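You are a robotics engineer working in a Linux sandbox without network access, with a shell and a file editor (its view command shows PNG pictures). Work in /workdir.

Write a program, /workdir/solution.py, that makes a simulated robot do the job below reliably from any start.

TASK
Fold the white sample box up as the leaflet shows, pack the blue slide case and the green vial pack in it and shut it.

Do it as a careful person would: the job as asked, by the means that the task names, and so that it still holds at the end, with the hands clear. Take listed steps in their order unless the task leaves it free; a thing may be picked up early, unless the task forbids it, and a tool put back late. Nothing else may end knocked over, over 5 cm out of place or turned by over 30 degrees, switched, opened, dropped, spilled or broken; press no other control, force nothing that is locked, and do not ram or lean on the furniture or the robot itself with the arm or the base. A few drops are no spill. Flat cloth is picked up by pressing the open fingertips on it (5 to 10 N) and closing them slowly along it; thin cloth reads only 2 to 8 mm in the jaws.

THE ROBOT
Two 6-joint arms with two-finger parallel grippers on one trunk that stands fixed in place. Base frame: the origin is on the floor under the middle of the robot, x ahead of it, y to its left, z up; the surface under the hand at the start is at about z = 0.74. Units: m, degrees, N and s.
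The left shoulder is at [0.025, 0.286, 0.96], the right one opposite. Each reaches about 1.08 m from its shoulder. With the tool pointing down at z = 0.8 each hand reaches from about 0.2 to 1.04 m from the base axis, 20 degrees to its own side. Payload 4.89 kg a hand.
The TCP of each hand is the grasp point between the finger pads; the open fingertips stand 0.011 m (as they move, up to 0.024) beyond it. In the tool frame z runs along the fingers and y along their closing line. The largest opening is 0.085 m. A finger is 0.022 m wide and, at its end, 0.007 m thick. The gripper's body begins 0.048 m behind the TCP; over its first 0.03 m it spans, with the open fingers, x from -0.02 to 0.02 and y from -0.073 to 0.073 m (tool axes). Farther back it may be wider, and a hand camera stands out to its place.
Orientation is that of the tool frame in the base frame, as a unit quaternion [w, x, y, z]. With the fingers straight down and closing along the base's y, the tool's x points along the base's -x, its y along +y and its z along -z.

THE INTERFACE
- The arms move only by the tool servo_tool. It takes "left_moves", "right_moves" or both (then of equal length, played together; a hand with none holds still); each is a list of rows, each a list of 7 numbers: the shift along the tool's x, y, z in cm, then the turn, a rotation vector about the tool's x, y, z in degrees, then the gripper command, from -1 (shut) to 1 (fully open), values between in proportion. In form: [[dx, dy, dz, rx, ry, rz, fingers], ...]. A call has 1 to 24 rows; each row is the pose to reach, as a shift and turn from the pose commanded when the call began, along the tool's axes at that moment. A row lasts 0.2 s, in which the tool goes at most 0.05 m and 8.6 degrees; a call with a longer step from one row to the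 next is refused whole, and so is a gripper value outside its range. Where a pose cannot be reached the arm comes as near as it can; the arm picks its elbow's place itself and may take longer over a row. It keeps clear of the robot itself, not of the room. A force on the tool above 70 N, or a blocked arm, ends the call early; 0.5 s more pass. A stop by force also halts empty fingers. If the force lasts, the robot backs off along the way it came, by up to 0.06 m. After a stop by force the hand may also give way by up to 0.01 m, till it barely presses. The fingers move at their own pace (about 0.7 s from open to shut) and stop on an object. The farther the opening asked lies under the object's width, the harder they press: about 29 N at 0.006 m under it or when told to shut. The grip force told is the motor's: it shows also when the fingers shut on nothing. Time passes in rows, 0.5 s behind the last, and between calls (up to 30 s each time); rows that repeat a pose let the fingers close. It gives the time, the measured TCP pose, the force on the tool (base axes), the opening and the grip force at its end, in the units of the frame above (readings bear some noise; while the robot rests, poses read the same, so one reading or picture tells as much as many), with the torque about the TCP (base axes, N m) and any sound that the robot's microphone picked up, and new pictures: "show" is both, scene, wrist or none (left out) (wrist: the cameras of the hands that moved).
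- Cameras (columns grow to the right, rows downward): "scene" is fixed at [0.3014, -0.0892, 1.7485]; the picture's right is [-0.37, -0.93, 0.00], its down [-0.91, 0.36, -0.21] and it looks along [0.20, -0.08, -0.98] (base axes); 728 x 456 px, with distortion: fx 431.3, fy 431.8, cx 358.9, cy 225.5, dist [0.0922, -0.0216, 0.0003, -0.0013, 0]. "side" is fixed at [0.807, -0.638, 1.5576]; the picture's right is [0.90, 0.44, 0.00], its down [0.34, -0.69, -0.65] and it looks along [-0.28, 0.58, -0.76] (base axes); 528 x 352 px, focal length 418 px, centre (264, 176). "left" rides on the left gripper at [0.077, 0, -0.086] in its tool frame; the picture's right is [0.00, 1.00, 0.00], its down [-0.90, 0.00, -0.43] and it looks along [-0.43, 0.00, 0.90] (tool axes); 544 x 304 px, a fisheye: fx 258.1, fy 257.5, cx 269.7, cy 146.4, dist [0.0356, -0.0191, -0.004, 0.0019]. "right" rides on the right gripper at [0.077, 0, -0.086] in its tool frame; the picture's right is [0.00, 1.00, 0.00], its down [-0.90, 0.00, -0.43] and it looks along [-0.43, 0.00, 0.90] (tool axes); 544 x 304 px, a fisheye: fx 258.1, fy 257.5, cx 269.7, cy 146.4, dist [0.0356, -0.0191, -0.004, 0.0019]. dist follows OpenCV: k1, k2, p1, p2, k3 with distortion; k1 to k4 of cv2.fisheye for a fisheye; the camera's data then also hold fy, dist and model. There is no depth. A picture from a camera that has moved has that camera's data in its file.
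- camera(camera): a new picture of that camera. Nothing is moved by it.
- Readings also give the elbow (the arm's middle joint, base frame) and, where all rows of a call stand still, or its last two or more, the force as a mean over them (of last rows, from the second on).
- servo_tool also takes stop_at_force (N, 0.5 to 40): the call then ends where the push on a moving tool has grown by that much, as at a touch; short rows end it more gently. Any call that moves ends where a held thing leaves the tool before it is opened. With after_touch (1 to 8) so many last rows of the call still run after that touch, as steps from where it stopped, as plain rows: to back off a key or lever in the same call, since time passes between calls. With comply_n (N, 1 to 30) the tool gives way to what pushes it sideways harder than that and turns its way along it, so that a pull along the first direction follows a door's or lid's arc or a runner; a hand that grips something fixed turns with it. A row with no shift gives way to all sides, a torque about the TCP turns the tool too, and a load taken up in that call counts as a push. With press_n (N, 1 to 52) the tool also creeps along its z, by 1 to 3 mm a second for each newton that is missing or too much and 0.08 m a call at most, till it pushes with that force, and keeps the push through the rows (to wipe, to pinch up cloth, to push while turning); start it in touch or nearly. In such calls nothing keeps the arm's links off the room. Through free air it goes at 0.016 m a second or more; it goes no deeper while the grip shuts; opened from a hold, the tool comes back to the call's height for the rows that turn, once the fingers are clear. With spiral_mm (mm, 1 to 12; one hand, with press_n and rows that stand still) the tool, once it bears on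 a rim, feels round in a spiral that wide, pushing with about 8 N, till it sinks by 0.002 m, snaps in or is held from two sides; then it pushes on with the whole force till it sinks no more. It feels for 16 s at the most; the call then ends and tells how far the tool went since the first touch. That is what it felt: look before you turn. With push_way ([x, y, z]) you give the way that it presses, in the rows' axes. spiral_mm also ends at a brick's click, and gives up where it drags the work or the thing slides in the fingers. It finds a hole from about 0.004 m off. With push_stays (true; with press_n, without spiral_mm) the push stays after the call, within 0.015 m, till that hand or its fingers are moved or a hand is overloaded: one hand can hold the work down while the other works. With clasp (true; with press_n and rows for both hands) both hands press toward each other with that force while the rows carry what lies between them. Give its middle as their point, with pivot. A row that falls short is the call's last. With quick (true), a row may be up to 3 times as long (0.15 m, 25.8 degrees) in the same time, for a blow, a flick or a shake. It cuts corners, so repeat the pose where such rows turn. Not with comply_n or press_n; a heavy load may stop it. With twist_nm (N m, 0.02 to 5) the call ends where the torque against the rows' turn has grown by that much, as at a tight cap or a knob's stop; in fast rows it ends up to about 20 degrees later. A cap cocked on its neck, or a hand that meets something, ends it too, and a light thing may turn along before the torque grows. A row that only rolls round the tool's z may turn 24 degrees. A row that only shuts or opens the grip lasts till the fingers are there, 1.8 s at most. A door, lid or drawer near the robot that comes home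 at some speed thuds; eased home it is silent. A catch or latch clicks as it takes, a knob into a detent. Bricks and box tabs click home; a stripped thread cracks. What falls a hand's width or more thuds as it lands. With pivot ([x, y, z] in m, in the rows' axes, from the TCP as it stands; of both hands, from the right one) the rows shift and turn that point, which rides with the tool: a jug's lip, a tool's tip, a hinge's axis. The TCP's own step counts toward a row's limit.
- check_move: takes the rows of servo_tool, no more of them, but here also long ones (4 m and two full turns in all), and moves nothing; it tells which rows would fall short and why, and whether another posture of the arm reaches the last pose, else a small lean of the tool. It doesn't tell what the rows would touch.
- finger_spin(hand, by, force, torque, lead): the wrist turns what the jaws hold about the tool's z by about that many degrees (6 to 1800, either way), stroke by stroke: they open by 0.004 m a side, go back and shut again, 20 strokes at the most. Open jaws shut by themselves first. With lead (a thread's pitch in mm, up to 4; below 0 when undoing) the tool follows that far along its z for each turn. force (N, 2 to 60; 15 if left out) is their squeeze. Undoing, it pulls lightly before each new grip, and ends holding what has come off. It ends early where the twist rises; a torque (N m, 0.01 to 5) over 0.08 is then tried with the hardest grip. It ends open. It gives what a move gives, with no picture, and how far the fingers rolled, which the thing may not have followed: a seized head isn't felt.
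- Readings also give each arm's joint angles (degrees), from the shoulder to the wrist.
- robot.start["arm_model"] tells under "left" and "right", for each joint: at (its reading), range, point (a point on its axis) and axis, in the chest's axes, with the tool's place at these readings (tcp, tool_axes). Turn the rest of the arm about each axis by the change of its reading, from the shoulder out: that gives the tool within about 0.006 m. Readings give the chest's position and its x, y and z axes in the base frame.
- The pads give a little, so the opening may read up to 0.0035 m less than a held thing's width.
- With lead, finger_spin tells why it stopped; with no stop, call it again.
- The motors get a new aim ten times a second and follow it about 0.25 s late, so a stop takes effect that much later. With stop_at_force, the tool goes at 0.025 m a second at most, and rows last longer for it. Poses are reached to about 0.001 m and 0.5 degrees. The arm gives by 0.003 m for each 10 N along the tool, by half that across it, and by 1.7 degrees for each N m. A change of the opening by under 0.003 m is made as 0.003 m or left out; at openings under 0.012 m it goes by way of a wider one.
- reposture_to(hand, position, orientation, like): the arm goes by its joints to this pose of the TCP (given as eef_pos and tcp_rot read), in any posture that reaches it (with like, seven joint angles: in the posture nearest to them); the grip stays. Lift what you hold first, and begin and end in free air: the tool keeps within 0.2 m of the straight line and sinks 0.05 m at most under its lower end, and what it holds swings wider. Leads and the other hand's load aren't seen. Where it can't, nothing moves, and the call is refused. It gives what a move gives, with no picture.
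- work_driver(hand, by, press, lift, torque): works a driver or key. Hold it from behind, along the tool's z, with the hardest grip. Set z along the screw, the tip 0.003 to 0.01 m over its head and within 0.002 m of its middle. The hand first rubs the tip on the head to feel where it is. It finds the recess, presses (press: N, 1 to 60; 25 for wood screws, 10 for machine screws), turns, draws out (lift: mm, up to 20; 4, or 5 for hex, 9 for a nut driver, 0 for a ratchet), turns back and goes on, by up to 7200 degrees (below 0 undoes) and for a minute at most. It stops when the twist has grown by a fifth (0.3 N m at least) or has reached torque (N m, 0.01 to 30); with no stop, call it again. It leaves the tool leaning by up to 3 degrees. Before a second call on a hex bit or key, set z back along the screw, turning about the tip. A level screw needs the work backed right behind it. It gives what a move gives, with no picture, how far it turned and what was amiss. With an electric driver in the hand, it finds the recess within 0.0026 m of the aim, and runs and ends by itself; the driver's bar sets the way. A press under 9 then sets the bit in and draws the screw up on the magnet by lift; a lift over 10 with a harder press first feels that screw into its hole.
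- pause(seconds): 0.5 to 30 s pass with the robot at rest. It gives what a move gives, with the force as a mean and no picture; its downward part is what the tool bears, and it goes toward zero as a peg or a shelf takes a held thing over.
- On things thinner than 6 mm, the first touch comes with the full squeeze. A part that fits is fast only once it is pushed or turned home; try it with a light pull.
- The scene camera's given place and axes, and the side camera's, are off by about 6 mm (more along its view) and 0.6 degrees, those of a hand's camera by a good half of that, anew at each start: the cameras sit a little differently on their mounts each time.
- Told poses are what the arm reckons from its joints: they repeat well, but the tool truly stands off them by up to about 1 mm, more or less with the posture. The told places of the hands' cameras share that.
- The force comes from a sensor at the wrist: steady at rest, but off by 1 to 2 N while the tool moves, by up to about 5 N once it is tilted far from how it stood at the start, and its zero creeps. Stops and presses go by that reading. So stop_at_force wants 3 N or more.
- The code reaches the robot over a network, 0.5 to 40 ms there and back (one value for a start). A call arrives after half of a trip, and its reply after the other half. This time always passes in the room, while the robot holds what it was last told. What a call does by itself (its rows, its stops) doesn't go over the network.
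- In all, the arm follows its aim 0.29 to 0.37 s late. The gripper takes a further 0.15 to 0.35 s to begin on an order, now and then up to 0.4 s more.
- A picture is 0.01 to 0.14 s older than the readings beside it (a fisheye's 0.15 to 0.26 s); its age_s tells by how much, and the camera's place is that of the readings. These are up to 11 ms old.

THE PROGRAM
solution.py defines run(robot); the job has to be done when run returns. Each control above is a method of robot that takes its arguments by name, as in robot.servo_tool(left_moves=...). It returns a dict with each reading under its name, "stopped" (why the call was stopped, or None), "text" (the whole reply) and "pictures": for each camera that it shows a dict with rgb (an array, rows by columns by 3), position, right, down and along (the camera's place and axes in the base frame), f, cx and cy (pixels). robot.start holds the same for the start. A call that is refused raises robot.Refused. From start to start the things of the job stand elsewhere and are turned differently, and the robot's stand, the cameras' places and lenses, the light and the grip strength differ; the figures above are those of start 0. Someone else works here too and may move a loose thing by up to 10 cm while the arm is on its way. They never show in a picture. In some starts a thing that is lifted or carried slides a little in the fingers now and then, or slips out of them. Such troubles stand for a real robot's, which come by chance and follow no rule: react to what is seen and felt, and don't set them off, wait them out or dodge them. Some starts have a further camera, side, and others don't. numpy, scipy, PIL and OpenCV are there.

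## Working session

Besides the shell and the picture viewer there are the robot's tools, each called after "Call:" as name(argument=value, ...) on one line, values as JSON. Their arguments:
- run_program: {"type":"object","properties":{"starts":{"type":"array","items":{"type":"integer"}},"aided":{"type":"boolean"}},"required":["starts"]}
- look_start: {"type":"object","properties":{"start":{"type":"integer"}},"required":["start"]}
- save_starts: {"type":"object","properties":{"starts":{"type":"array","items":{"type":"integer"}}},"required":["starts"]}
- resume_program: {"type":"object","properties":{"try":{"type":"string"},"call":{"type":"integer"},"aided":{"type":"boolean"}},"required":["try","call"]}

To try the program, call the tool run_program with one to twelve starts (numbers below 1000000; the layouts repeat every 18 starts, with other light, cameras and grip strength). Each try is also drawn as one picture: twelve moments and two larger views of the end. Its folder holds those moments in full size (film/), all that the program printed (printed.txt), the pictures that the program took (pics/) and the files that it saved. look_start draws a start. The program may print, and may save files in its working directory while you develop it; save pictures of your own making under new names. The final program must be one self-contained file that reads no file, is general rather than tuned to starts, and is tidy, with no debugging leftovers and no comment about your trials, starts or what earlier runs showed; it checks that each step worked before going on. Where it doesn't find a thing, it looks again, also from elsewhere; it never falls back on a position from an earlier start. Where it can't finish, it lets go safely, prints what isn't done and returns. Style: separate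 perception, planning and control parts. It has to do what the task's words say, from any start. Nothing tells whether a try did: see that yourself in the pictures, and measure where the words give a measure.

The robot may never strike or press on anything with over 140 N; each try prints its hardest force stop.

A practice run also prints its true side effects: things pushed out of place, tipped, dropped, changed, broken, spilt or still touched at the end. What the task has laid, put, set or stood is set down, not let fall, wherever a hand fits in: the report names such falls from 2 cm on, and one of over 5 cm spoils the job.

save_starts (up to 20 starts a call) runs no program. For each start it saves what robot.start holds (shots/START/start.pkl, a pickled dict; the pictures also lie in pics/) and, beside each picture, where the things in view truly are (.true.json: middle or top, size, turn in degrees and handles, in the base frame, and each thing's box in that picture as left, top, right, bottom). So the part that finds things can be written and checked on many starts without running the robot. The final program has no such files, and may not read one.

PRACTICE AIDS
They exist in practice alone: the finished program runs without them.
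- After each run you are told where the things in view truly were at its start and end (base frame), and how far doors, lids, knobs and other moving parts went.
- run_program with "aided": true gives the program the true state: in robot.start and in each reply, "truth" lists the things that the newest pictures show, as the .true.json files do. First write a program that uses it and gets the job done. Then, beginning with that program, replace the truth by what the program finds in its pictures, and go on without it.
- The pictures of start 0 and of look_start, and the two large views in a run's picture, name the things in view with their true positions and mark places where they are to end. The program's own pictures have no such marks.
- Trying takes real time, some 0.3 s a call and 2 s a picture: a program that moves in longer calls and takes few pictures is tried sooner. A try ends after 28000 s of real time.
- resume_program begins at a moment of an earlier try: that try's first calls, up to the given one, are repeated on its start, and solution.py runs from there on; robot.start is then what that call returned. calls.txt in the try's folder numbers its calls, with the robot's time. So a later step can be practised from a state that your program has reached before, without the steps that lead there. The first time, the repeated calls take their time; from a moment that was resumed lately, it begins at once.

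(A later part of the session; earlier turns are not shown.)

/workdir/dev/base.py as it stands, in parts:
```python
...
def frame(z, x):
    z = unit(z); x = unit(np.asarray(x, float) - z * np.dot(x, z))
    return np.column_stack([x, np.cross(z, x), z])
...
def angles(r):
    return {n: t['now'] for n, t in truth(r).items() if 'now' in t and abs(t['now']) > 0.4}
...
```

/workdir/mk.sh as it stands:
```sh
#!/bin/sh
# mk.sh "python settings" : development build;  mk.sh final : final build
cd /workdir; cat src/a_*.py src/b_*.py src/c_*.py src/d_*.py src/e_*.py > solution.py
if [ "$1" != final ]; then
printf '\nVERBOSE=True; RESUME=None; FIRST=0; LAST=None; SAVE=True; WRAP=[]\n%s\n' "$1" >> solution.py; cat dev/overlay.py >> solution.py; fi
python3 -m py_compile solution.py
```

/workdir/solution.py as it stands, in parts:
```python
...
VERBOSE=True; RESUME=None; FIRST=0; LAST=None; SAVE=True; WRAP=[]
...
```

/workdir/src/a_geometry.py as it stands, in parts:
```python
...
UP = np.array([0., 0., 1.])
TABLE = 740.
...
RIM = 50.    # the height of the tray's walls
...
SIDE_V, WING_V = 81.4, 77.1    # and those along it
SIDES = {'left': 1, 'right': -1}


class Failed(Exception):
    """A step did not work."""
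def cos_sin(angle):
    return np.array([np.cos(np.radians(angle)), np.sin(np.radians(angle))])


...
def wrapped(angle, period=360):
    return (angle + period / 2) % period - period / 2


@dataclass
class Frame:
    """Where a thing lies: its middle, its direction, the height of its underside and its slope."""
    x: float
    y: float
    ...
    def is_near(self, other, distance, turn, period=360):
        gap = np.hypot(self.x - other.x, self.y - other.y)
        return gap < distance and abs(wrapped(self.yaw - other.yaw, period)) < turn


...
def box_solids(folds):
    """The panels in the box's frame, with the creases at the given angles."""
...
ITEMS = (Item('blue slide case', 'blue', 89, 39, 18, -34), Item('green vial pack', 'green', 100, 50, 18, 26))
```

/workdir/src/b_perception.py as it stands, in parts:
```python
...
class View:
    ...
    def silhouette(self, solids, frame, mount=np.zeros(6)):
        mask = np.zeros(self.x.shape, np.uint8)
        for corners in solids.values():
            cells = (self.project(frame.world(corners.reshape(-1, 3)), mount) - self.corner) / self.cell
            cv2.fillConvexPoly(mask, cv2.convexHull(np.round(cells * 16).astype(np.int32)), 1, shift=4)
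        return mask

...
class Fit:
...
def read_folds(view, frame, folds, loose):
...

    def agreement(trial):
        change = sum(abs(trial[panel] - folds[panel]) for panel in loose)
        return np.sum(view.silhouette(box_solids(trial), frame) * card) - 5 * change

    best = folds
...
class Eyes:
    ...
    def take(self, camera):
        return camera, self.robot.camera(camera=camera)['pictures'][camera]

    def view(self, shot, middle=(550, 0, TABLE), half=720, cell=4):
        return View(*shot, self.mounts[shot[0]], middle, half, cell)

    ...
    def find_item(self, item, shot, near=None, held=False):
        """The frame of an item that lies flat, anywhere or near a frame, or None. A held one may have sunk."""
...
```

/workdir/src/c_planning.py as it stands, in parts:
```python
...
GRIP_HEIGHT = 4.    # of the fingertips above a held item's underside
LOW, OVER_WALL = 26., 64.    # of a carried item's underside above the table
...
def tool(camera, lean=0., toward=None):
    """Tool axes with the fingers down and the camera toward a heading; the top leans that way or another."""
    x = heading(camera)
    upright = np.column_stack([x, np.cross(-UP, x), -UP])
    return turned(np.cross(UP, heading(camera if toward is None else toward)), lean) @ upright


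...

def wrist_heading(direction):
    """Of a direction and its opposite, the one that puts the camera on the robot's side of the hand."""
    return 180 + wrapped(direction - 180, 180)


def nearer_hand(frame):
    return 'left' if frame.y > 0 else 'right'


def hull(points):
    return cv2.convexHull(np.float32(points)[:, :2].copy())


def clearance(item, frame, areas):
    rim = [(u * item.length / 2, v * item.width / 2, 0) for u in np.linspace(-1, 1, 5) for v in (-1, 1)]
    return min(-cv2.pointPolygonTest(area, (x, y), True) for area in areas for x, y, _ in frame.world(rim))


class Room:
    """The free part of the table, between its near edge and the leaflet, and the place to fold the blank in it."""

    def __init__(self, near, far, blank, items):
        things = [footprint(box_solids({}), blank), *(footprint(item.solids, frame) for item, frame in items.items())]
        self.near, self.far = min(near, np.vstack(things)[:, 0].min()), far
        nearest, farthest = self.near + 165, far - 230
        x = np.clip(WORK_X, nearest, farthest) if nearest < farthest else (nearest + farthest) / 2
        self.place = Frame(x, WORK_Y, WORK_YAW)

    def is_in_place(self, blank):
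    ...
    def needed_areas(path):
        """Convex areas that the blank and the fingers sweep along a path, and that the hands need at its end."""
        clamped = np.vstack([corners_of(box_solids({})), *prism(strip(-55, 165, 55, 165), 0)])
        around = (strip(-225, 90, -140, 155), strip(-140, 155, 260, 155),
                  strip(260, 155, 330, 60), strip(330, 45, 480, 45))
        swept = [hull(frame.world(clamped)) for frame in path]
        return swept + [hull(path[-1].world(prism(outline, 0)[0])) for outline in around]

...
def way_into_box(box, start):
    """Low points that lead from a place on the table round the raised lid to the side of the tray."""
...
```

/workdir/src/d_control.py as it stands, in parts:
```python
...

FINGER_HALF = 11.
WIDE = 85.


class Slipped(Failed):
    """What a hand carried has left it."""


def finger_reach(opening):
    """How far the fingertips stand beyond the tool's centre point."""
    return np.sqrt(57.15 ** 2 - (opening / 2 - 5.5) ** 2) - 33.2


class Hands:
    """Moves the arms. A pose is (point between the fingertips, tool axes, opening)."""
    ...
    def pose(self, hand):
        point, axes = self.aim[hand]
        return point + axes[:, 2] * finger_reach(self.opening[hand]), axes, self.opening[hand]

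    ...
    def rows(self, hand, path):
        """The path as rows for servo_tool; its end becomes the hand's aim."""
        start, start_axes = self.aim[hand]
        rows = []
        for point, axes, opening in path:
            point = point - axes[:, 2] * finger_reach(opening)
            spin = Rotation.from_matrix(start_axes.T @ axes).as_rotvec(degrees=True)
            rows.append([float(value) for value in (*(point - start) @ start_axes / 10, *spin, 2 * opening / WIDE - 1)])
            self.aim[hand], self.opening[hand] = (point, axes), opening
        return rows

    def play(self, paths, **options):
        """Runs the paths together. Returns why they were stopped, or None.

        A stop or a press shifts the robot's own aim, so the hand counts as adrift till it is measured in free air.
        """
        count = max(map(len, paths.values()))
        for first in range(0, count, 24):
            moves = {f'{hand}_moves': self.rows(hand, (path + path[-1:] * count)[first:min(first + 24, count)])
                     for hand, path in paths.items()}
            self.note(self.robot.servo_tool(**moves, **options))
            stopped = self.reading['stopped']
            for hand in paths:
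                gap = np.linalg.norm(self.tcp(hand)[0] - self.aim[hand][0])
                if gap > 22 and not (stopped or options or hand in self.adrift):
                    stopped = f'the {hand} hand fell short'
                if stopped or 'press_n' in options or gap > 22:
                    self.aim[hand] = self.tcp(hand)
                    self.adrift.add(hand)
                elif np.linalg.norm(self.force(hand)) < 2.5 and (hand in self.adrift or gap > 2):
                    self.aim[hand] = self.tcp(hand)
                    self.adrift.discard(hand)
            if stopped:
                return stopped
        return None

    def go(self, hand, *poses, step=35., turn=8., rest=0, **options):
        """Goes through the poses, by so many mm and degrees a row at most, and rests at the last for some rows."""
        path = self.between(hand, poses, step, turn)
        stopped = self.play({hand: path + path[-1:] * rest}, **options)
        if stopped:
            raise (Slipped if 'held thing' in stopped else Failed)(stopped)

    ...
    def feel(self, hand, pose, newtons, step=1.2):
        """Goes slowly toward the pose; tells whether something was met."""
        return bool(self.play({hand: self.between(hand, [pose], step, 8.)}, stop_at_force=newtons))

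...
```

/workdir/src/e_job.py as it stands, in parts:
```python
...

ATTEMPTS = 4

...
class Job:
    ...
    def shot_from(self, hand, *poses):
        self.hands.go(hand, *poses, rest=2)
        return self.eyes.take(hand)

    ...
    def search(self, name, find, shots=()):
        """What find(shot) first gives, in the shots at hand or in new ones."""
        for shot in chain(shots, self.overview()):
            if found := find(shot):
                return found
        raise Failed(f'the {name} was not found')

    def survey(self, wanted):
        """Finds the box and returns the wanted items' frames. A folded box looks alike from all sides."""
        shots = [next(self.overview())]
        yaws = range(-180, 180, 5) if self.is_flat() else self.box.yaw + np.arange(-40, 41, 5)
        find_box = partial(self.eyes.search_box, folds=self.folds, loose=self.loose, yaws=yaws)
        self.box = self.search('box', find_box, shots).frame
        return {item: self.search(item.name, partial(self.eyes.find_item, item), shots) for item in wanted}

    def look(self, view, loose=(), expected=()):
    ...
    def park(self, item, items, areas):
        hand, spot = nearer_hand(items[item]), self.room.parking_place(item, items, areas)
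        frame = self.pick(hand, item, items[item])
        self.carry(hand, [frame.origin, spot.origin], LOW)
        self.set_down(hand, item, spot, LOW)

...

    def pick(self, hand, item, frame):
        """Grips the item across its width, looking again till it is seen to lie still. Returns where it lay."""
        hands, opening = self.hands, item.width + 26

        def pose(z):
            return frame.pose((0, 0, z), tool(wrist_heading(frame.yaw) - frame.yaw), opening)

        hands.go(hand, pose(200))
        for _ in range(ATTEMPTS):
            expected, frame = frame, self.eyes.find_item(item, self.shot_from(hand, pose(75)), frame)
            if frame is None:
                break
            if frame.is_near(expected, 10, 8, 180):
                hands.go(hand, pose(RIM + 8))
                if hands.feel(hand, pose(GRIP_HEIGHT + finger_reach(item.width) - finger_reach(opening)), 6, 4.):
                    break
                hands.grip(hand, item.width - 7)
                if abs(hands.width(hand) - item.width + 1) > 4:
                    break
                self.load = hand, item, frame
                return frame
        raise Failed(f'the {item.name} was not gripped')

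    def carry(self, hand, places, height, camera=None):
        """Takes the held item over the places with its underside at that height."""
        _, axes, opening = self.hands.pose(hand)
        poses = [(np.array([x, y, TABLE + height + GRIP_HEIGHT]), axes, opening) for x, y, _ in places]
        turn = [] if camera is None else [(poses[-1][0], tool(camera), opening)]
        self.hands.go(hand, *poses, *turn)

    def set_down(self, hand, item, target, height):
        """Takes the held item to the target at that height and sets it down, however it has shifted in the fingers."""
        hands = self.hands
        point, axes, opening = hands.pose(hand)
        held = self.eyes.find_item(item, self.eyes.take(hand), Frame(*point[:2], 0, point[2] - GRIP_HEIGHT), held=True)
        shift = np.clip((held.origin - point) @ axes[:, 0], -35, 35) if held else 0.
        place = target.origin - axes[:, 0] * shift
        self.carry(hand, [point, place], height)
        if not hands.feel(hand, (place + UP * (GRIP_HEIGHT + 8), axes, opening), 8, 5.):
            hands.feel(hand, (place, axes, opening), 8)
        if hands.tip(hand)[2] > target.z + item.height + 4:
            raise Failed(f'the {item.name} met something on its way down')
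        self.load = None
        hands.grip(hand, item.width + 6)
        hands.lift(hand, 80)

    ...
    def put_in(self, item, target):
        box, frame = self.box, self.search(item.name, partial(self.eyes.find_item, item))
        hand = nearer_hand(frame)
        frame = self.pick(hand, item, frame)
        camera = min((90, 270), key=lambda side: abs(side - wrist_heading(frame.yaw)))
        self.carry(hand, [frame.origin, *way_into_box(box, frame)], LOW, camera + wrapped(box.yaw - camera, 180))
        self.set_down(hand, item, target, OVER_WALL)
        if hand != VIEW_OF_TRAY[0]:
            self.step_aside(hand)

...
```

Call:
resume_program(try="060_start106", call=265, aided=true)

```text
start 106: the program ran to its end; ended at 535 s after 7 calls; force stops 0; side effects: none; picture: runs/061_start106/film.png
truly, at the start (base frame, m): white sample box middle [0.435, 0.02, 0.741], turned -179.0 degrees; blue slide case middle [0.359, 0.304, 0.749], turned -116.0 degrees; white sample box inside top [0.435, 0.018, 0.743], turned -179.0 degrees; green vial pack middle [0.33, -0.343, 0.749], turned -102.0 degrees; white sample box left lid wing middle [0.534, -0.167, 0.741], turned to 0.0 degrees (shut 90.0, open 0.0); white sample box left back ear middle [0.542, -0.073, 0.741], turned to 0.0 degrees (shut 90.0, open 0.0); white sample box lid middle [0.438, -0.166, 0.741], turned to 0.0 degrees (shut 90.0, open 0.0); box leaflet middle [0.799, 0.065, 0.873], turned -76.0 degrees; white sample box lid flap middle [0.44, -0.252, 0.741], turned to 0.0 degrees (shut 90.0, open 0.0); white sample box back wall middle [0.437, -0.076, 0.741], turned to -0.0 degrees (shut 90.0, open 0.0); white sample box left front ear middle [0.538, 0.119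, 0.741], turned to -0.0 degrees (shut 90.0, open 0.0); white sample box left side middle [0.54, 0.022, 0.741], turned to -0.0 degrees (shut 90.0, open 0.0); white sample box inner wall middle [0.431, 0.17, 0.741], turned to 0.0 degrees (shut 90.0, open 0.0); white sample box right lid wing middle [0.343, -0.171, 0.741], turned to 0.0 degrees (shut 90.0, open 0.0); white sample box wall top middle [0.432, 0.143, 0.741], turned to -0.0 degrees (shut 90.0, open 0.0); white sample box front wall middle [0.433, 0.116, 0.741], turned to -0.0 degrees (shut 90.0, open 0.0)
truly, at the end (base frame, m): white sample box middle [0.442, 0.025, 0.741], turned -180.0 degrees; blue slide case middle [0.279, 0.33, 0.749], turned -111.0 degrees; white sample box inside top [0.442, 0.024, 0.743], turned -180.0 degrees; green vial pack middle [0.555, -0.382, 0.749], turned -103.0 degrees; white sample box right front ear middle [0.389, 0.094, 0.766], turned to 89.6 degrees (shut 90.0, open 0.0); white sample box wall top middle [0.441, 0.094, 0.789], turned to 93.1 degrees (shut 90.0, open 0.0); white sample box front wall middle [0.441, 0.097, 0.766], turned to 89.4 degrees (shut 90.0, open 0.0); white sample box inner wall middle [0.441, 0.09, 0.765], turned to 86.0 degrees (shut 90.0, open 0.0); white sample box right side middle [0.36, 0.025, 0.766], turned to 89.5 degrees (shut 90.0, open 0.0); white sample box left front ear middle [0.494, 0.094, 0.766], turned to 89.6 degrees (shut 90.0, open 0.0); white sample box right back ear middle [0.387, -0.041, 0.766], turned to 94.2 degrees (shut 90.0, open 0.0); white sample box lid flap middle [0.443, -0.162, 0.895], turned to 50.6 degrees (shut 90.0, open 0.0); white sample box left side middle [0.523, 0.026, 0.766], turned to 89.5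 degrees (shut 90.0, open 0.0); white sample box back wall middle [0.442, -0.065, 0.756], turned to 38.0 degrees (shut 90.0, open 0.0); white sample box left back ear middle [0.497, -0.04, 0.766], turned to 95.5 degrees (shut 90.0, open 0.0); white sample box right lid wing middle [0.365, -0.113, 0.837], turned to 89.9 degrees (shut 90.0, open 0.0)
truly, parts that move: white sample box left lid wing turns from 90 (shut) to 0 (open) degrees: 0 at the start, 0 to 148.4 on the way, 86.7 at the end; white sample box left back ear turns from 90 (shut) to 0 (open) degrees: 0 at the start, -0.5 to 164.6 on the way, 95.5 at the end; white sample box lid turns from 90 (shut) to 0 (open) degrees: 0 at the start, -0.2 to 31.6 on the way, 13.8 at the end; white sample box lid flap turns from 90 (shut) to 0 (open) degrees: 0 at the start, -7.2 to 92.5 on the way, 50.6 at the end; white sample box back wall turns from 90 (shut) to 0 (open) degrees: -0 at the start, -1.1 to 83.2 on the way, 38 at the end; white sample box left front ear turns from 90 (shut) to 0 (open) degrees: -0 at the start, -0.6 to 154.4 on the way, 89.6 at the end; white sample box left side turns from 90 (shut) to 0 (open) degrees: -0 at the start, -0 to 134.5 on the way, 89.5 at the end; white sample box inner wall turns from 90 (shut) to 0 (open) degrees: 0 at the start, 0 to 109.3 on the way, 86 at the end
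Frame(x=np.float64(278.7327171652959), y=np.float64(315.57307474486794), yaw=np.float64(69.23517456234738), z=np.float64(740.0), slope=0.0)
200 [279.0, 316.0, 939.0] joints [-7.8, -41.1, 0.0, 143.1, 101.8, 90.2, 61.5] elbow [-0.2158, 0.3749, 1.2801] F [0.0, 0.5, 0.1] None
75 [279.0, 315.0, 814.0] joints [-7.8, -24.8, 0.0, 158.7, 133.5, 90.1, 61.3] elbow [-0.1159, 0.3891, 1.3462] F [-0.1, 0.7, 0.4] None
58 [279.0, 315.0, 814.0] joints [-7.8, -24.9, 0.0, 158.8, 133.6, 90.1, 61.3] elbow [-0.1161, 0.3891, 1.3449] F [-0.2, 0.2, 0.6] None
False
feel [279.0, 315.0, 814.0] joints [-7.8, -24.9, 0.0, 158.8, 133.6, 90.1, 61.3] elbow [-0.1161, 0.3891, 1.3449] F [0.2, 0.6, 0.5] None
time: 535.2
left_eef_pos: [0.279, 0.3152, 0.8314]
left_tcp_rot: [-0.001, -0.567, 0.824, 0.002]
left_contact_force: [0.2, 0.6, 0.5]
left_torque: [-0.08, 0.06, 0.02]
left_width: 0.0648
left_gripper_force: 0.1
left_joint angles: [-7.8, -24.9, 0.0, 158.8, 133.6, 90.1, 61.3]
left_elbow: [-0.1161, 0.3891, 1.3449]
left hand out of reach, approached as far as the arm can: row 1 (row 1: the arm would meet the robot's body; short by 0.003 m and 0.0 degrees)
right_eef_pos: [0.4006, -0.5203, 1.0138]
right_tcp_rot: [-0.001, -0.002, 1.0, -0.001]
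right_contact_force: [0.4, -0.5, 0.2]
right_torque: [0.08, 0.05, 0.01]
right_width: 0.0
right_gripper_force: 18.3
right_joint angles: [-38.5, -20.6, 0.0, 125.7, 1
left hand would fall short: row 1, 2, 3, 4 (row 1: the arm would meet the robot's body; short by 0.034 m and 0.0 degrees; another posture of the arm reaches the last pose)
535s c7 == 0 Ls=90 Rs=90 Lfe=90 Rfe=90 Lbe=96 Rbe=94 fw=89 wt=93 iw=86 bw=38 Rw=90 flap=51 box[-1, 0],0
535s c7 DONE  box[-1, 0],0
```

```bash
cd /workdir; cat > dev/exp_reach.txt <<'EOF'
def EXP(job):
    hands=job.hands; r=hands.robot; seen={}
    def ok(hand,x,y,cam,lean=0,zs=(200,75,9)):
        aim=dict(hands.aim); op=dict(hands.opening)
        path=[(np.array([x,y,TABLE+z]),tool(cam,lean),65.) for z in zs]
        if abs(cam-180)>120: path.insert(0,(path[0][0],tool((cam+180)/2),65.))
        rows=hands.rows(hand,path); hands.aim,hands.opening=aim,op
        out=r.check_move(**{hand+'_moves':rows}); t=out['text']
        if not seen: print({k:v for k,v in out.items() if k!='pictures'})
        if 'short' not in t: seen.setdefault('.',t); return '.'
        k='B' if 'body' in t else 'A' if 'other' in t.split('another')[0] else 'J' if 'joint' in t else 'R'
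        seen.setdefault(k,t); return k
    for side,near,far in ((1,'left','right'),(-1,'right','left')):
        print('side',side)
        for x in (240,270,300,330):
            print(x,' | '.join(f"{y}: "+ok(near,x,side*y,180)+' '+''.join(ok(far,x,side*y,c) for c in (45,90,135,180,225,270,315)) for y in (280,330,380,430)))
    for x in (240,270,300):
        print(x,' | '.join(f"{y}: "+' '.join(''.join(ok('left',x,y,c,l) for l in (-40,40)) for c in (90,135,180,225,270)) for y in (330,400)))
    print(seen)
def RESUME(job): job.box=Frame(442,24,-90)
ATTEMPTS=1; VERBOSE=False
EOF
./mk.sh "$(cat dev/exp_reach.txt)"
```

```text
(no output)
```

Call:
resume_program(try="060_start106", call=265)

```text
start 106: the program ran to its end; ended at 535 s after 316 calls; force stops 0; side effects: none; picture: runs/062_start106/film.png
truly, at the start (base frame, m): white sample box middle [0.435, 0.02, 0.741], turned -179.0 degrees; blue slide case middle [0.359, 0.304, 0.749], turned -116.0 degrees; white sample box inside top [0.435, 0.018, 0.743], turned -179.0 degrees; green vial pack middle [0.33, -0.343, 0.749], turned -102.0 degrees; white sample box left lid wing middle [0.534, -0.167, 0.741], turned to 0.0 degrees (shut 90.0, open 0.0); white sample box left back ear middle [0.542, -0.073, 0.741], turned to 0.0 degrees (shut 90.0, open 0.0); white sample box lid middle [0.438, -0.166, 0.741], turned to 0.0 degrees (shut 90.0, open 0.0); box leaflet middle [0.799, 0.065, 0.873], turned -76.0 degrees; white sample box lid flap middle [0.44, -0.252, 0.741], turned to 0.0 degrees (shut 90.0, open 0.0); white sample box back wall middle [0.437, -0.076, 0.741], turned to -0.0 degrees (shut 90.0, open 0.0); white sample box left front ear middle [0.538,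 0.119, 0.741], turned to -0.0 degrees (shut 90.0, open 0.0); white sample box left side middle [0.54, 0.022, 0.741], turned to -0.0 degrees (shut 90.0, open 0.0); white sample box inner wall middle [0.431, 0.17, 0.741], turned to 0.0 degrees (shut 90.0, open 0.0); white sample box right lid wing middle [0.343, -0.171, 0.741], turned to 0.0 degrees (shut 90.0, open 0.0); white sample box wall top middle [0.432, 0.143, 0.741], turned to -0.0 degrees (shut 90.0, open 0.0); white sample box front wall middle [0.433, 0.116, 0.741], turned to -0.0 degrees (shut 90.0, open 0.0)
truly, at the end (base frame, m): white sample box middle [0.442, 0.025, 0.741], turned -180.0 degrees; blue slide case middle [0.279, 0.33, 0.749], turned -111.0 degrees; white sample box inside top [0.442, 0.024, 0.743], turned -180.0 degrees; green vial pack middle [0.555, -0.382, 0.749], turned -103.0 degrees; white sample box lid flap middle [0.443, -0.162, 0.895], turned to 50.6 degrees (shut 90.0, open 0.0); white sample box lid middle [0.443, -0.125, 0.823], turned to 13.8 degrees (shut 90.0, open 0.0); white sample box right lid wing middle [0.365, -0.113, 0.837], turned to 89.9 degrees (shut 90.0, open 0.0)
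truly, parts that move: white sample box left lid wing turns from 90 (shut) to 0 (open) degrees: 0 at the start, 0 to 0 on the way, 0 at the end; white sample box left back ear turns from 90 (shut) to 0 (open) degrees: 0 at the start, 0 to 0 on the way, 0 at the end; white sample box lid turns from 90 (shut) to 0 (open) degrees: 0 at the start, 0 to 13.8 on the way, 13.8 at the end; white sample box lid flap turns from 90 (shut) to 0 (open) degrees: 0 at the start, 0 to 50.6 on the way, 50.6 at the end; white sample box back wall turns from 90 (shut) to 0 (open) degrees: -0 at the start, -0 to -0 on the way, -0 at the end; white sample box left front ear turns from 90 (shut) to 0 (open) degrees: -0 at the start, -0 to -0 on the way, -0 at the end; white sample box left side turns from 90 (shut) to 0 (open) degrees: -0 at the start, -0 to -0 on the way, -0 at the end; white sample box inner wall turns from 90 (shut) to 0 (open) degrees: 0 at the start, 0 to 0 on the way, 0 at the end
side 1
{'stopped': None, 'text': "left hand would fall short: row 2, 3 (row 2: the arm would meet the robot's body; short by 0.025 m and 0.0 degrees; no clear posture reaches the last pose from here; it does with the tool turned by [-15.0, 0.0, 0.0] degrees about the base axes)", 'left hand would fall short': "row 2, 3 (row 2: the arm would meet the robot's body; short by 0.025 m and 0.0 degrees; no clear posture reaches the last pose from here; it does with the tool turned by [-15.0, 0.0, 0.0] degrees about the base axes)"}
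240 280: B AAAAAAA | 330: B AAAAAAA | 380: B AAAAAAA | 430: B AAAAAAA
270 280: B AAAAAAA | 330: B AAAAAAA | 380: B AAAAAAA | 430: B AAAAAAA
300 280: . J.AA... | 330: B J..A... | 380: B AAAAAAA | 430: B AAAAAAA
330 280: . J...... | 330: . J...... | 380: . AAAAAAA | 430: B AAAAAAA
side -1
240 280: B AAAAAAA | 330: B AAAAAAA | 380: B AAAAAAA | 430: B AAAAAAA
270 280: B AAAAAAA | 330: B AAAAAAA | 380: B AAAAAAA | 430: B AAAAAAA
300 280: . ...AA.J | 330: B ...A..J | 380: B AAAAAAA | 430: B AAAAAAA
330 280: . ......J | 330: . ......J | 380: B AAAAAAA | 430: B AAAAAAA
240 330: .B .B .B .B B. | 400: BB .B .B .B BB
270 330: .B .B .B .B B. | 400: .B .B .B .B B.
300 330: .B .B .B .B B. | 400: .. .B .B .B ..
{'B': "left hand would fall short: row 2, 3 (row 2: the arm would meet the robot's body; short by 0.025 m and 0.0 degrees; no clear posture reaches the last pose from here; it does with the tool turned by [-15.0, 0.0, 0.0] degrees about the base axes)", 'A': 'right hand would fall short: row 1, 2, 3, 4 (row 1: the arm would meet the other arm; short by 0.08 m and 7.0 degrees; no clear posture reaches the last pose from here; it does with the tool turned by [11.0, 11.0, 0.0] degrees about the base axes)', '.': 'every row is in reach', 'J': 'right hand would fall short: row 2, 3, 4 (row 2: joint 6 at its end (1 is at the shoulder); short by 0.001 m and 20.0 degrees; another posture of the arm reaches the last pose)'}
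528s c316 DONE
```

```bash
cd /workdir; python3 - <<'EOF'
def edit(p,*pairs):
    s=open(p).read()
    for a,b in pairs:
        assert s.count(a)==1,(a,s.count(a)); s=s.replace(a,b)
    open(p,'w').write(s)
edit('src/a_geometry.py',
('''SIDES = {'left': 1, 'right': -1}
''','''SIDES = {'left': 1, 'right': -1}
FINGER_HALF = 11.    # half a finger's width
WIDE = 85.    # the largest opening
'''),
('''    return (angle + period / 2) % period - period / 2
''','''    return (angle + period / 2) % period - period / 2


def finger_reach(opening):
    """How far the fingertips stand beyond the tool's centre point."""
    return np.sqrt(57.15 ** 2 - (opening / 2 - 5.5) ** 2) - 33.2
'''))
edit('src/b_perception.py',
('''    def agreement(trial):
        change = sum(abs(trial[panel] - folds[panel]) for panel in loose)
        return np.sum(view.silhouette(box_solids(trial), frame) * card) - 5 * change
''','''    def agreement(angles):
        change = sum(abs(angles[panel] - folds[panel]) for panel in loose)
        return np.sum(view.silhouette(box_solids(angles), frame) * card) - 5 * change
'''))
edit('src/d_control.py',
('''FINGER_HALF = 11.
WIDE = 85.


class Slipped''','''
class Slipped'''),
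('''def finger_reach(opening):
    """How far the fingertips stand beyond the tool's centre point."""
    return np.sqrt(57.15 ** 2 - (opening / 2 - 5.5) ** 2) - 33.2


''','''def centre_of(point, axes, opening):
    """The tool's centre point and axes in a pose."""
    return point - axes[:, 2] * finger_reach(opening), axes


'''),
('''        """The path as rows for servo_tool; its end becomes the hand's aim."""
        start, start_axes = self.aim[hand]
        rows = []
        for point, axes, opening in path:
            point = point - axes[:, 2] * finger_reach(opening)
            spin = Rotation.from_matrix(start_axes.T @ axes).as_rotvec(degrees=True)
            rows.append([float(value) for value in (*(point - start) @ start_axes / 10, *spin, 2 * opening / WIDE - 1)])
            self.aim[hand], self.opening[hand] = (point, axes), opening
        return rows
''','''        """The path as rows for servo_tool."""
        start, start_axes = self.aim[hand]
        rows = []
        for point, axes, opening in path:
            shift = (centre_of(point, axes, opening)[0] - start) @ start_axes
            spin = Rotation.from_matrix(start_axes.T @ axes).as_rotvec(degrees=True)
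            rows.append([float(value) for value in (*shift / 10, *spin, 2 * opening / WIDE - 1)])
        return rows

    def reaches(self, hand, poses):
        return 'fall short' not in self.robot.check_move(**{f'{hand}_moves': self.rows(hand, poses)})['text']
'''),
('''            moves = {f'{hand}_moves': self.rows(hand, (path + path[-1:] * count)[first:min(first + 24, count)])
                     for hand, path in paths.items()}
''','''            moves = {}
            for hand, path in paths.items():
                part = (path + path[-1:] * count)[first:min(first + 24, count)]
                moves[f'{hand}_moves'] = self.rows(hand, part)
                self.aim[hand], self.opening[hand] = centre_of(*part[-1]), part[-1][2]
'''))
edit('src/c_planning.py',
('''def wrist_heading(direction):
    """Of a direction and its opposite, the one that puts the camera on the robot's side of the hand."""
    return 180 + wrapped(direction - 180, 180)


def nearer_hand(frame):
    return 'left' if frame.y > 0 else 'right'
''','''def nearer_hand(frame):
    return 'left' if frame.y > 0 else 'right'


def wrist_heading(direction, near=180):
    """Of a direction and its opposite, the one nearer to a heading: by default the one toward the robot."""
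    return near + wrapped(direction - near, 180)


def grips(frame):
    """Camera headings and leans for gripping an item. Near the shoulder only a leaning hand gets down to the table."""
    camera = wrist_heading(frame.yaw)
    cameras = [other for other in (camera, camera - 180, camera + 180) if abs(other - 180) < 135]
    return [(camera, 0)] + [(other, lean) for lean in (-15, -30, -45) for other in cameras]


def over_item(item, frame, grip, back=0.):
    """The open fingers where they shut across the item's width, or drawn back from there."""
    (camera, lean), opening = grip, item.width + 26
    axes = tool(wrist_heading(frame.yaw, camera), lean)
    place = frame.origin + UP * (GRIP_HEIGHT - FINGER_HALF * cos_sin(lean)[1])
    return place - axes[:, 2] * (back + finger_reach(item.width) - finger_reach(opening)), axes, opening
'''))
EOF
cat > dev/exp_reach.txt <<'EOF'
def EXP(job):
    hands=job.hands; item=ITEMS[1]
    for side,hand in ((1,'left'),(-1,'right')):
        for x in (240,270,300):
            out=[]
            for y in (260,320,380,440):
                s=''
                for yaw in range(0,180,15):
                    f=Frame(x,side*y,side*yaw)
                    g=next((g for g in grips(f) if hands.reaches(hand,[over_item(item,f,g,b) for b in (190,65,0,-8)])),None)
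                    s+='X' if g is None else str(-g[1]//15)
                out.append(f'{y}: {s}')
            print(hand,x,' | '.join(out))
def RESUME(job): job.box=Frame(442,24,-90)
ATTEMPTS=1; VERBOSE=False
EOF
./mk.sh "$(cat dev/exp_reach.txt)"
```

```text
(no output)
```

Call:
resume_program(try="060_start106", call=265)

```text
start 106: the program ran to its end; ended at 548 s after 836 calls; force stops 0; side effects: none; picture: runs/063_start106/film.png
truly, at the start (base frame, m): white sample box middle [0.435, 0.02, 0.741], turned -179.0 degrees; blue slide case middle [0.359, 0.304, 0.749], turned -116.0 degrees; white sample box inside top [0.435, 0.018, 0.743], turned -179.0 degrees; green vial pack middle [0.33, -0.343, 0.749], turned -102.0 degrees; white sample box left lid wing middle [0.534, -0.167, 0.741], turned to 0.0 degrees (shut 90.0, open 0.0); white sample box left back ear middle [0.542, -0.073, 0.741], turned to 0.0 degrees (shut 90.0, open 0.0); white sample box lid middle [0.438, -0.166, 0.741], turned to 0.0 degrees (shut 90.0, open 0.0); box leaflet middle [0.799, 0.065, 0.873], turned -76.0 degrees; white sample box lid flap middle [0.44, -0.252, 0.741], turned to 0.0 degrees (shut 90.0, open 0.0); white sample box back wall middle [0.437, -0.076, 0.741], turned to -0.0 degrees (shut 90.0, open 0.0); white sample box left front ear middle [0.538, 0.119, 0.741], turned to -0.0 degrees (shut 90.0, open 0.0); white sample box left side middle [0.54, 0.022, 0.741], turned to -0.0 degrees (shut 90.0, open 0.0); white sample box inner wall middle [0.431, 0.17, 0.741], turned to 0.0 degrees (shut 90.0, open 0.0); white sample box right lid wing middle [0.343, -0.171, 0.741], turned to 0.0 degrees (shut 90.0, open 0.0); white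 sample box wall top middle [0.432, 0.143, 0.741], turned to -0.0 degrees (shut 90.0, open 0.0); white sample box front wall middle [0.433, 0.116, 0.741], turned to -0.0 degrees (shut 90.0, open 0.0)
truly, at the end (base frame, m): white sample box middle [0.442, 0.025, 0.741], turned -180.0 degrees; blue slide case middle [0.279, 0.33, 0.749], turned -111.0 degrees; white sample box inside top [0.442, 0.024, 0.743], turned -180.0 degrees; green vial pack middle [0.555, -0.382, 0.749], turned -103.0 degrees; white sample box lid flap middle [0.443, -0.162, 0.895], turned to 50.6 degrees (shut 90.0, open 0.0); white sample box lid middle [0.443, -0.125, 0.823], turned to 13.8 degrees (shut 90.0, open 0.0); white sample box right lid wing middle [0.365, -0.113, 0.837], turned to 89.9 degrees (shut 90.0, open 0.0)
truly, parts that move: white sample box left lid wing turns from 90 (shut) to 0 (open) degrees: 0 at the start, 0 to 0 on the way, 0 at the end; white sample box left back ear turns from 90 (shut) to 0 (open) degrees: 0 at the start, 0 to 0 on the way, 0 at the end; white sample box lid turns from 90 (shut) to 0 (open) degrees: 0 at the start, 0 to 13.8 on the way, 13.8 at the end; white sample box lid flap turns from 90 (shut) to 0 (open) degrees: 0 at the start, 0 to 50.6 on the way, 50.6 at the end; white sample box back wall turns from 90 (shut) to 0 (open) degrees: -0 at the start, -0 to -0 on the way, -0 at the end; white sample box left front ear turns from 90 (shut) to 0 (open) degrees: -0 at the start, -0 to -0 on the way, -0 at the end; white sample box left side turns from 90 (shut) to 0 (open) degrees: -0 at the start, -0 to -0 on the way, -0 at the end; white sample box inner wall turns from 90 (shut) to 0 (open) degrees: 0 at the start, 0 to 0 on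 the way, 0 at the end
left 240 260: 112221111111 | 320: 222233222222 | 380: 222233332222 | 440: 2222233X3222
left 270 260: 111111111111 | 320: 111222211111 | 380: 112223322211 | 440: 111222332221
left 300 260: 000000000000 | 320: 111112111111 | 380: 111112211111 | 440: 111112221111
right 240 260: 112221111111 | 320: 222233222222 | 380: 222233332222 | 440: 2222233X3222
right 270 260: 111111111111 | 320: 111222211111 | 380: 112223322211 | 440: 111222332222
right 300 260: 000000000000 | 320: 111112111111 | 380: 111112211111 | 440: 111112222111
528s c836 DONE
```

```bash
cd /workdir; python3 - <<'EOF'
def edit(p,*pairs):
    s=open(p).read()
    for a,b in pairs:
        assert s.count(a)==1,(a,s.count(a)); s=s.replace(a,b)
    open(p,'w').write(s)
edit('src/e_job.py',
('ATTEMPTS = 4','ATTEMPTS = 5'),
('''    def survey(self, wanted):
''','''    def locate(self, item, shots=()):
        return self.search(item.name, partial(self.eyes.find_item, item), shots)

    def survey(self, wanted):
'''),
('''        return {item: self.search(item.name, partial(self.eyes.find_item, item), shots) for item in wanted}
''','''        return {item: self.locate(item, shots) for item in wanted}
'''),
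('''        frame = self.pick(hand, item, items[item])
''','''        frame = self.pick(hand, item, items[item], self.choose_grip(item, items[item]))
'''),
('''    def pick(self, hand, item, frame):
        """Grips the item across its width, looking again till it is seen to lie still. Returns where it lay."""
        hands, opening = self.hands, item.width + 26

        def pose(z):
            return frame.pose((0, 0, z), tool(wrist_heading(frame.yaw) - frame.yaw), opening)

        hands.go(hand, pose(200))
        for _ in range(ATTEMPTS):
            expected, frame = frame, self.eyes.find_item(item, self.shot_from(hand, pose(75)), frame)
            if frame is None:
                break
            if frame.is_near(expected, 10, 8, 180):
                hands.go(hand, pose(RIM + 8))
                if hands.feel(hand, pose(GRIP_HEIGHT + finger_reach(item.width) - finger_reach(opening)), 6, 4.):
                    break
''','''    def choose_grip(self, item, frame):
        """The most upright grip that the nearer arm can take."""
        for grip in grips(frame):
            if self.hands.reaches(nearer_hand(frame), [over_item(item, frame, grip, back) for back in (190, 65, -10)]):
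                return grip
        raise Failed(f'the {item.name} is out of reach')

    def pick(self, hand, item, frame, grip):
        """Grips the item across its width, looking again till it is seen to lie still. Returns where it lay."""
        hands = self.hands
        hands.go(hand, over_item(item, frame, grip, 190))
        for _ in range(ATTEMPTS):
            shot = self.shot_from(hand, over_item(item, frame, grip, 65))
            expected, frame = frame, self.eyes.find_item(item, shot, frame)
            if frame is None:
                break
            if frame.is_near(expected, 10, 8, 180):
                hands.go(hand, over_item(item, frame, grip, 48))
                if hands.feel(hand, over_item(item, frame, grip), 6, 4.):
                    break
'''),
('''        shift = np.clip((held.origin - point) @ axes[:, 0], -35, 35) if held else 0.
        place = target.origin - axes[:, 0] * shift
''','''        along = np.cross(UP, axes[:, 1])
        place = target.origin - along * (np.clip((held.origin - point) @ along, -35, 35) if held else 0.)
'''),
('''        box, frame = self.box, self.search(item.name, partial(self.eyes.find_item, item))
        hand = nearer_hand(frame)
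        frame = self.pick(hand, item, frame)
        camera = min((90, 270), key=lambda side: abs(side - wrist_heading(frame.yaw)))
        self.carry(hand, [frame.origin, *way_into_box(box, frame)], LOW, camera + wrapped(box.yaw - camera, 180))
''','''        box, frame = self.box, self.locate(item)
        _, lean = self.choose_grip(item, frame)
        if lean:    # only upright fingers fit into the tray
            self.park(item, {item: frame}, self.room.needed_areas([box]))
            frame = self.locate(item)
        hand, camera = nearer_hand(frame), wrist_heading(frame.yaw)
        frame = self.pick(hand, item, frame, (camera, 0))
        self.carry(hand, [frame.origin, *way_into_box(box, frame)], LOW, wrist_heading(box.yaw, camera))
'''))
EOF
awk 'length>120 {print FILENAME": "FNR}' src/*.py; head -12 src/d_control.py
./mk.sh "LAST=1; _g=grips; grips=lambda f: [g for g in _g(f) if g[1]==(-45 if f.y<0 else -30)]"
```

```text
# ----------------------------------------------------------------------------- control


class Slipped(Failed):
    """What a hand carried has left it."""


def centre_of(point, axes, opening):
    """The tool's centre point and axes in a pose."""
    return point - axes[:, 2] * finger_reach(opening), axes
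```

Call:
run_program(starts=[16,18,19,30], aided=true)

```text
start 16: the program ran to its end; ended at 69 s after 38 calls; force stops 0; side effects: none; picture: runs/064_start16/film.png
truly, at the start (base frame, m): white sample box middle [0.435, 0.02, 0.741], turned -179.0 degrees; blue slide case middle [0.359, 0.304, 0.749], turned -116.0 degrees; white sample box inside top [0.435, 0.018, 0.743], turned -179.0 degrees; green vial pack middle [0.33, -0.343, 0.749], turned -102.0 degrees; white sample box left lid wing middle [0.534, -0.167, 0.741], turned to 0.0 degrees (shut 90.0, open 0.0); white sample box lid flap middle [0.44, -0.252, 0.741], turned to 0.0 degrees (shut 90.0, open 0.0); white sample box lid middle [0.438, -0.166, 0.741], turned to 0.0 degrees (shut 90.0, open 0.0); box leaflet middle [0.799, 0.065, 0.873], turned -76.0 degrees; white sample box left front ear middle [0.538, 0.119, 0.741], turned to -0.0 degrees (shut 90.0, open 0.0); white sample box left back ear middle [0.542, -0.073, 0.741], turned to 0.0 degrees (shut 90.0, open 0.0); white sample box back wall middle [0.437, -0.076, 0.741], turned to -0.0 degrees (shut 90.0, open 0.0); white sample box inner wall middle [0.431, 0.17, 0.741], turned to 0.0 degrees (shut 90.0, open 0.0); white sample box right lid wing middle [0.343, -0.171, 0.741], turned to 0.0 degrees (shut 90.0, open 0.0); white sample box wall top middle [0.432, 0.143, 0.741], turned to -0.0 degrees (shut 90.0, open 0.0); white sample box front wall middle [0.433, 0.116, 0.741], turned to -0.0 degrees (shut 90.0, open 0.0); white sample box left side middle [0.54, 0.022, 0.741], turned to -0.0 degrees (shut 90.0, open 0.0)
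truly, at the end (base frame, m): white sample box middle [0.435, 0.02, 0.741], turned -179.0 degrees; blue slide case middle [0.359, 0.304, 0.749], turned -116.0 degrees; white sample box inside top [0.435, 0.018, 0.743], turned -179.0 degrees; green vial pack middle [0.553, -0.38, 0.749], turned -102.0 degrees; white sample box lid flap middle [0.44, -0.252, 0.741], turned to 0.0 degrees (shut 90.0, open 0.0); white sample box inner wall middle [0.431, 0.17, 0.741], turned to 0.0 degrees (shut 90.0, open 0.0); white sample box right lid wing middle [0.343, -0.171, 0.741], turned to 0.0 degrees (shut 90.0, open 0.0); white sample box lid middle [0.438, -0.166, 0.741], turned to 0.0 degrees (shut 90.0, open 0.0)
truly, parts that move: white sample box left lid wing turns from 90 (shut) to 0 (open) degrees: 0 at the start, 0 to 0 on the way, 0 at the end; white sample box lid flap turns from 90 (shut) to 0 (open) degrees: 0 at the start, 0 to 0 on the way, 0 at the end; white sample box lid turns from 90 (shut) to 0 (open) degrees: 0 at the start, 0 to 0 on the way, 0 at the end; white sample box left front ear turns from 90 (shut) to 0 (open) degrees: -0 at the start, -0 to -0 on the way, -0 at the end; white sample box left back ear turns from 90 (shut) to 0 (open) degrees: 0 at the start, 0 to 0 on the way, 0 at the end; white sample box back wall turns from 90 (shut) to 0 (open) degrees: -0 at the start, -0 to -0 on the way, -0 at the end; white sample box inner wall turns from 90 (shut) to 0 (open) degrees: 0 at the start, 0 to 0 on the way, 0 at the end; white sample box right lid wing turns from 90 (shut) to 0 (open) degrees: 0 at the start, 0 to 0 on the way, 0 at the end
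69s c38 == 0  box[0, 0],-0
69s c38 DONE  box[0, 0],-0

start 18: the program ran to its end; ended at 116 s after 64 calls; force stops 0; side effects: none; picture: runs/064_start18/film.png
truly, at the start (base frame, m): white sample box middle [0.448, -0.075, 0.741], turned -95.0 degrees; blue slide case middle [0.475, 0.128, 0.749], turned 173.0 degrees; white sample box inside top [0.45, -0.075, 0.743], turned -95.0 degrees; green vial pack middle [0.47, -0.372, 0.749], turned -134.0 degrees; white sample box left back ear middle [0.553, 0.021, 0.741], turned to 0.0 degrees (shut 90.0, open 0.0); white sample box left side middle [0.458, 0.031, 0.741], turned to -0.0 degrees (shut 90.0, open 0.0); white sample box left lid wing middle [0.646, 0.002, 0.741], turned to 0.0 degrees (shut 90.0, open 0.0); white sample box back wall middle [0.544, -0.084, 0.741], turned to -0.0 degrees (shut 90.0, open 0.0); white sample box left front ear middle [0.361, 0.04, 0.741], turned to -0.0 degrees (shut 90.0, open 0.0); white sample box lid middle [0.634, -0.092, 0.741], turned to -0.0 degrees (shut 90.0, open 0.0); white sample box front wall middle [0.353, -0.066, 0.741], turned to -0.0 degrees (shut 90.0, open 0.0); white sample box lid flap middle [0.719, -0.1, 0.741], turned to 0.0 degrees (shut 90.0, open 0.0); white sample box right lid wing middle [0.628, -0.187, 0.741], turned to 0.0 degrees (shut 90.0, open 0.0); white sample box right back ear middle [0.533, -0.189, 0.741], turned to 0.0 degrees (shut 90.0, open 0.0); white sample box wall top middle [0.326, -0.063, 0.741], turned to -0.0 degrees (shut 90.0, open 0.0)
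truly, at the end (base frame, m): white sample box middle [0.539, 0.005, 0.742], turned -179.0 degrees; blue slide case middle [0.479, 0.29, 0.749], turned 173.0 degrees; white sample box inside top [0.54, 0.003, 0.743], turned -179.0 degrees; green vial pack middle [0.404, -0.382, 0.749], turned -134.0 degrees; white sample box lid flap middle [0.545, -0.267, 0.742], turned to 0.0 degrees (shut 90.0, open 0.0); white sample box right lid wing middle [0.448, -0.186, 0.742], turned to 0.1 degrees (shut 90.0, open 0.0)
truly, parts that move: white sample box left back ear turns from 90 (shut) to 0 (open) degrees: 0 at the start, 0 to 0.1 on the way, 0.1 at the end; white sample box left side turns from 90 (shut) to 0 (open) degrees: -0 at the start, -0 to -0 on the way, -0 at the end; white sample box left lid wing turns from 90 (shut) to 0 (open) degrees: 0 at the start, 0 to 0 on the way, 0 at the end; white sample box back wall turns from 90 (shut) to 0 (open) degrees: -0 at the start, -0.1 to -0 on the way, -0.1 at the end; white sample box left front ear turns from 90 (shut) to 0 (open) degrees: -0 at the start, -0 to 0.1 on the way, 0.1 at the end; white sample box lid turns from 90 (shut) to 0 (open) degrees: -0 at the start, -0 to -0 on the way, -0 at the end; white sample box front wall turns from 90 (shut) to 0 (open) degrees: -0 at the start, -0 to -0 on the way, 0 at the end; white sample box lid flap turns from 90 (shut) to 0 (open) degrees: 0 at the start, 0 to 0 on the way, 0 at the end
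116s c64 == 0  box[1, -2],0
116s c64 DONE  box[1, -2],0

start 19: the program ran to its end; ended at 92 s after 48 calls; force stops 0; side effects: none; picture: runs/064_start19/film.png
truly, at the start (base frame, m): white sample box middle [0.495, 0.045, 0.741], turned -128.0 degrees; blue slide case middle [0.475, 0.325, 0.749], turned 160.0 degrees; white sample box inside top [0.496, 0.044, 0.743], turned -128.0 degrees; green vial pack middle [0.518, -0.324, 0.749], turned -105.0 degrees; white sample box left front ear middle [0.484, 0.188, 0.741], turned to -0.0 degrees (shut 90.0, open 0.0); white sample box left side middle [0.56, 0.128, 0.741], turned to -0.0 degrees (shut 90.0, open 0.0); white sample box right lid wing middle [0.584, -0.147, 0.741], turned to 0.0 degrees (shut 90.0, open 0.0); white sample box right back ear middle [0.504, -0.097, 0.741], turned to 0.0 degrees (shut 90.0, open 0.0); white sample box lid middle [0.641, -0.071, 0.741], turned to 0.0 degrees (shut 90.0, open 0.0); white sample box lid flap middle [0.708, -0.124, 0.741], turned to 0.0 degrees (shut 90.0, open 0.0); white sample box left back ear middle [0.635, 0.069, 0.741], turned to 0.0 degrees (shut 90.0, open 0.0); white sample box back wall middle [0.57, -0.014, 0.741], turned to -0.0 degrees (shut 90.0, open 0.0); white sample box front wall middle [0.42, 0.104, 0.741], turned to -0.0 degrees (shut 90.0, open 0.0); white sample box wall top middle [0.398, 0.121, 0.741], turned to -0.0 degrees (shut 90.0, open 0.0); white sample box inner wall middle [0.377, 0.138, 0.741], turned to 0.0 degrees (shut 90.0, open 0.0); white sample box right side middle [0.429, -0.038, 0.741], turned to -0.0 degrees (shut 90.0, open 0.0)
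truly, at the end (base frame, m): white sample box middle [0.54, 0.011, 0.742], turned 180.0 degrees; blue slide case middle [0.475, 0.325, 0.749], turned 160.0 degrees; white sample box inside top [0.54, 0.009, 0.743], turned 180.0 degrees; green vial pack middle [0.415, -0.38, 0.749], turned -105.0 degrees; white sample box lid flap middle [0.538, -0.261, 0.742], turned to -0.0 degrees (shut 90.0, open 0.0); white sample box right lid wing middle [0.444, -0.178, 0.742], turned to 0.1 degrees (shut 90.0, open 0.0)
truly, parts that move: white sample box left front ear turns from 90 (shut) to 0 (open) degrees: -0 at the start, -0 to 0.1 on the way, 0.1 at the end; white sample box left side turns from 90 (shut) to 0 (open) degrees: -0 at the start, -0.1 to -0 on the way, -0.1 at the end; white sample box right lid wing turns from 90 (shut) to 0 (open) degrees: 0 at the start, 0 to 0.1 on the way, 0.1 at the end; white sample box right back ear turns from 90 (shut) to 0 (open) degrees: 0 at the start, 0 to 0.1 on the way, 0.1 at the end; white sample box lid turns from 90 (shut) to 0 (open) degrees: 0 at the start, 0 to 0 on the way, 0 at the end; white sample box lid flap turns from 90 (shut) to 0 (open) degrees: 0 at the start, 0 to 0 on the way, -0 at the end; white sample box left back ear turns from 90 (shut) to 0 (open) degrees: 0 at the start, 0 to 0.1 on the way, 0.1 at the end; white sample box back wall turns from 90 (shut) to 0 (open) degrees: -0 at the start, -0.1 to -0 on the way, -0.1 at the end
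92s c48 == 0  box[0, -1],0
92s c48 DONE  box[0, -1],0

start 30: the program ran to its end; ended at 67 s after 32 calls; force stops 0; side effects: none; picture: runs/064_start30/film.png
truly, at the start (base frame, m): white sample box middle [0.444, -0.048, 0.741], turned -132.0 degrees; blue slide case middle [0.358, 0.222, 0.749], turned 143.0 degrees; white sample box inside top [0.445, -0.049, 0.743], turned -132.0 degrees; green vial pack middle [0.394, -0.34, 0.749], turned -83.0 degrees; white sample box right lid wing middle [0.52, -0.246, 0.741], turned to 0.0 degrees (shut 90.0, open 0.0); white sample box lid flap middle [0.645, -0.231, 0.741], turned to 0.0 degrees (shut 90.0, open 0.0); white sample box right back ear middle [0.443, -0.19, 0.741], turned to 0.0 degrees (shut 90.0, open 0.0); white sample box lid middle [0.581, -0.173, 0.741], turned to 0.0 degrees (shut 90.0, open 0.0); white sample box left side middle [0.515, 0.03, 0.741], turned to -0.0 degrees (shut 90.0, open 0.0); white sample box left front ear middle [0.443, 0.096, 0.741], turned to -0.0 degrees (shut 90.0, open 0.0); white sample box left back ear middle [0.585, -0.034, 0.741], turned to 0.0 degrees (shut 90.0, open 0.0); box leaflet middle [0.905, 0.016, 0.873], turned -101.0 degrees; white sample box back wall middle [0.515, -0.113, 0.741], turned to -0.0 degrees (shut 90.0, open 0.0); white sample box right side middle [0.373, -0.126, 0.741], turned to -0.0 degrees (shut 90.0, open 0.0); white sample box left lid wing middle [0.648, -0.105, 0.741], turned to 0.0 degrees (shut 90.0, open 0.0); white sample box front wall middle [0.373, 0.016, 0.741], turned to -0.0 degrees (shut 90.0, open 0.0)
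truly, at the end (base frame, m): white sample box middle [0.54, 0.006, 0.742], turned -180.0 degrees; blue slide case middle [0.358, 0.222, 0.749], turned 143.0 degrees; white sample box inside top [0.54, 0.004, 0.743], turned -180.0 degrees; green vial pack middle [0.394, -0.34, 0.749], turned -83.0 degrees; white sample box lid flap middle [0.541, -0.266, 0.742], turned to 0.0 degrees (shut 90.0, open 0.0); white sample box right lid wing middle [0.446, -0.184, 0.742], turned to 0.0 degrees (shut 90.0, open 0.0)
truly, parts that move: white sample box right lid wing turns from 90 (shut) to 0 (open) degrees: 0 at the start, 0 to 0 on the way, 0 at the end; white sample box lid flap turns from 90 (shut) to 0 (open) degrees: 0 at the start, 0 to 0 on the way, 0 at the end; white sample box right back ear turns from 90 (shut) to 0 (open) degrees: 0 at the start, 0 to 0.1 on the way, 0.1 at the end; white sample box lid turns from 90 (shut) to 0 (open) degrees: 0 at the start, 0 to 0 on the way, 0 at the end; white sample box left side turns from 90 (shut) to 0 (open) degrees: -0 at the start, -0.1 to -0 on the way, -0.1 at the end; white sample box left front ear turns from 90 (shut) to 0 (open) degrees: -0 at the start, -0 to 0.1 on the way, 0.1 at the end; white sample box left back ear turns from 90 (shut) to 0 (open) degrees: 0 at the start, 0 to 0.1 on the way, 0.1 at the end; white sample box back wall turns from 90 (shut) to 0 (open) degrees: -0 at the start, -0.1 to -0 on the way, -0.1 at the end
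67s c32 == 0  box[0, 0],-0
67s c32 DONE  box[0, 0],-0
```

```bash
cd /workdir; ./mk.sh "ATTEMPTS=5"; ls dev/*.py | tr '\n' ' '; ls shots | tr '\n' ' '
```

```text
dev/aid.py dev/base.py dev/cam.py dev/ctl.py dev/data.py dev/e1.py dev/e10.py dev/e11.py dev/e12.py dev/e13.py dev/e14.py dev/e15.py dev/e16.py dev/e2.py dev/e3.py dev/e4.py dev/e5.py dev/e6.py dev/e7.py dev/e8.py dev/e9.py dev/ev.py dev/ev2.py dev/lg.py dev/overlay.py dev/per.py dev/pry.py dev/r.py dev/r2.py dev/slit.py dev/slit2.py dev/slit3.py dev/steps.py dev/sum.py dev/t1.py dev/t2.py dev/t3.py dev/v1.py dev/v2.py dev/v3.py dev/x1.py 0 1 10 11 12 13 14 15 16 17 18 19 2 20 21 22 23 24 25 26 27 28 29 3 30 31 32 33 34 35 4 5 6 7 8 9 
```

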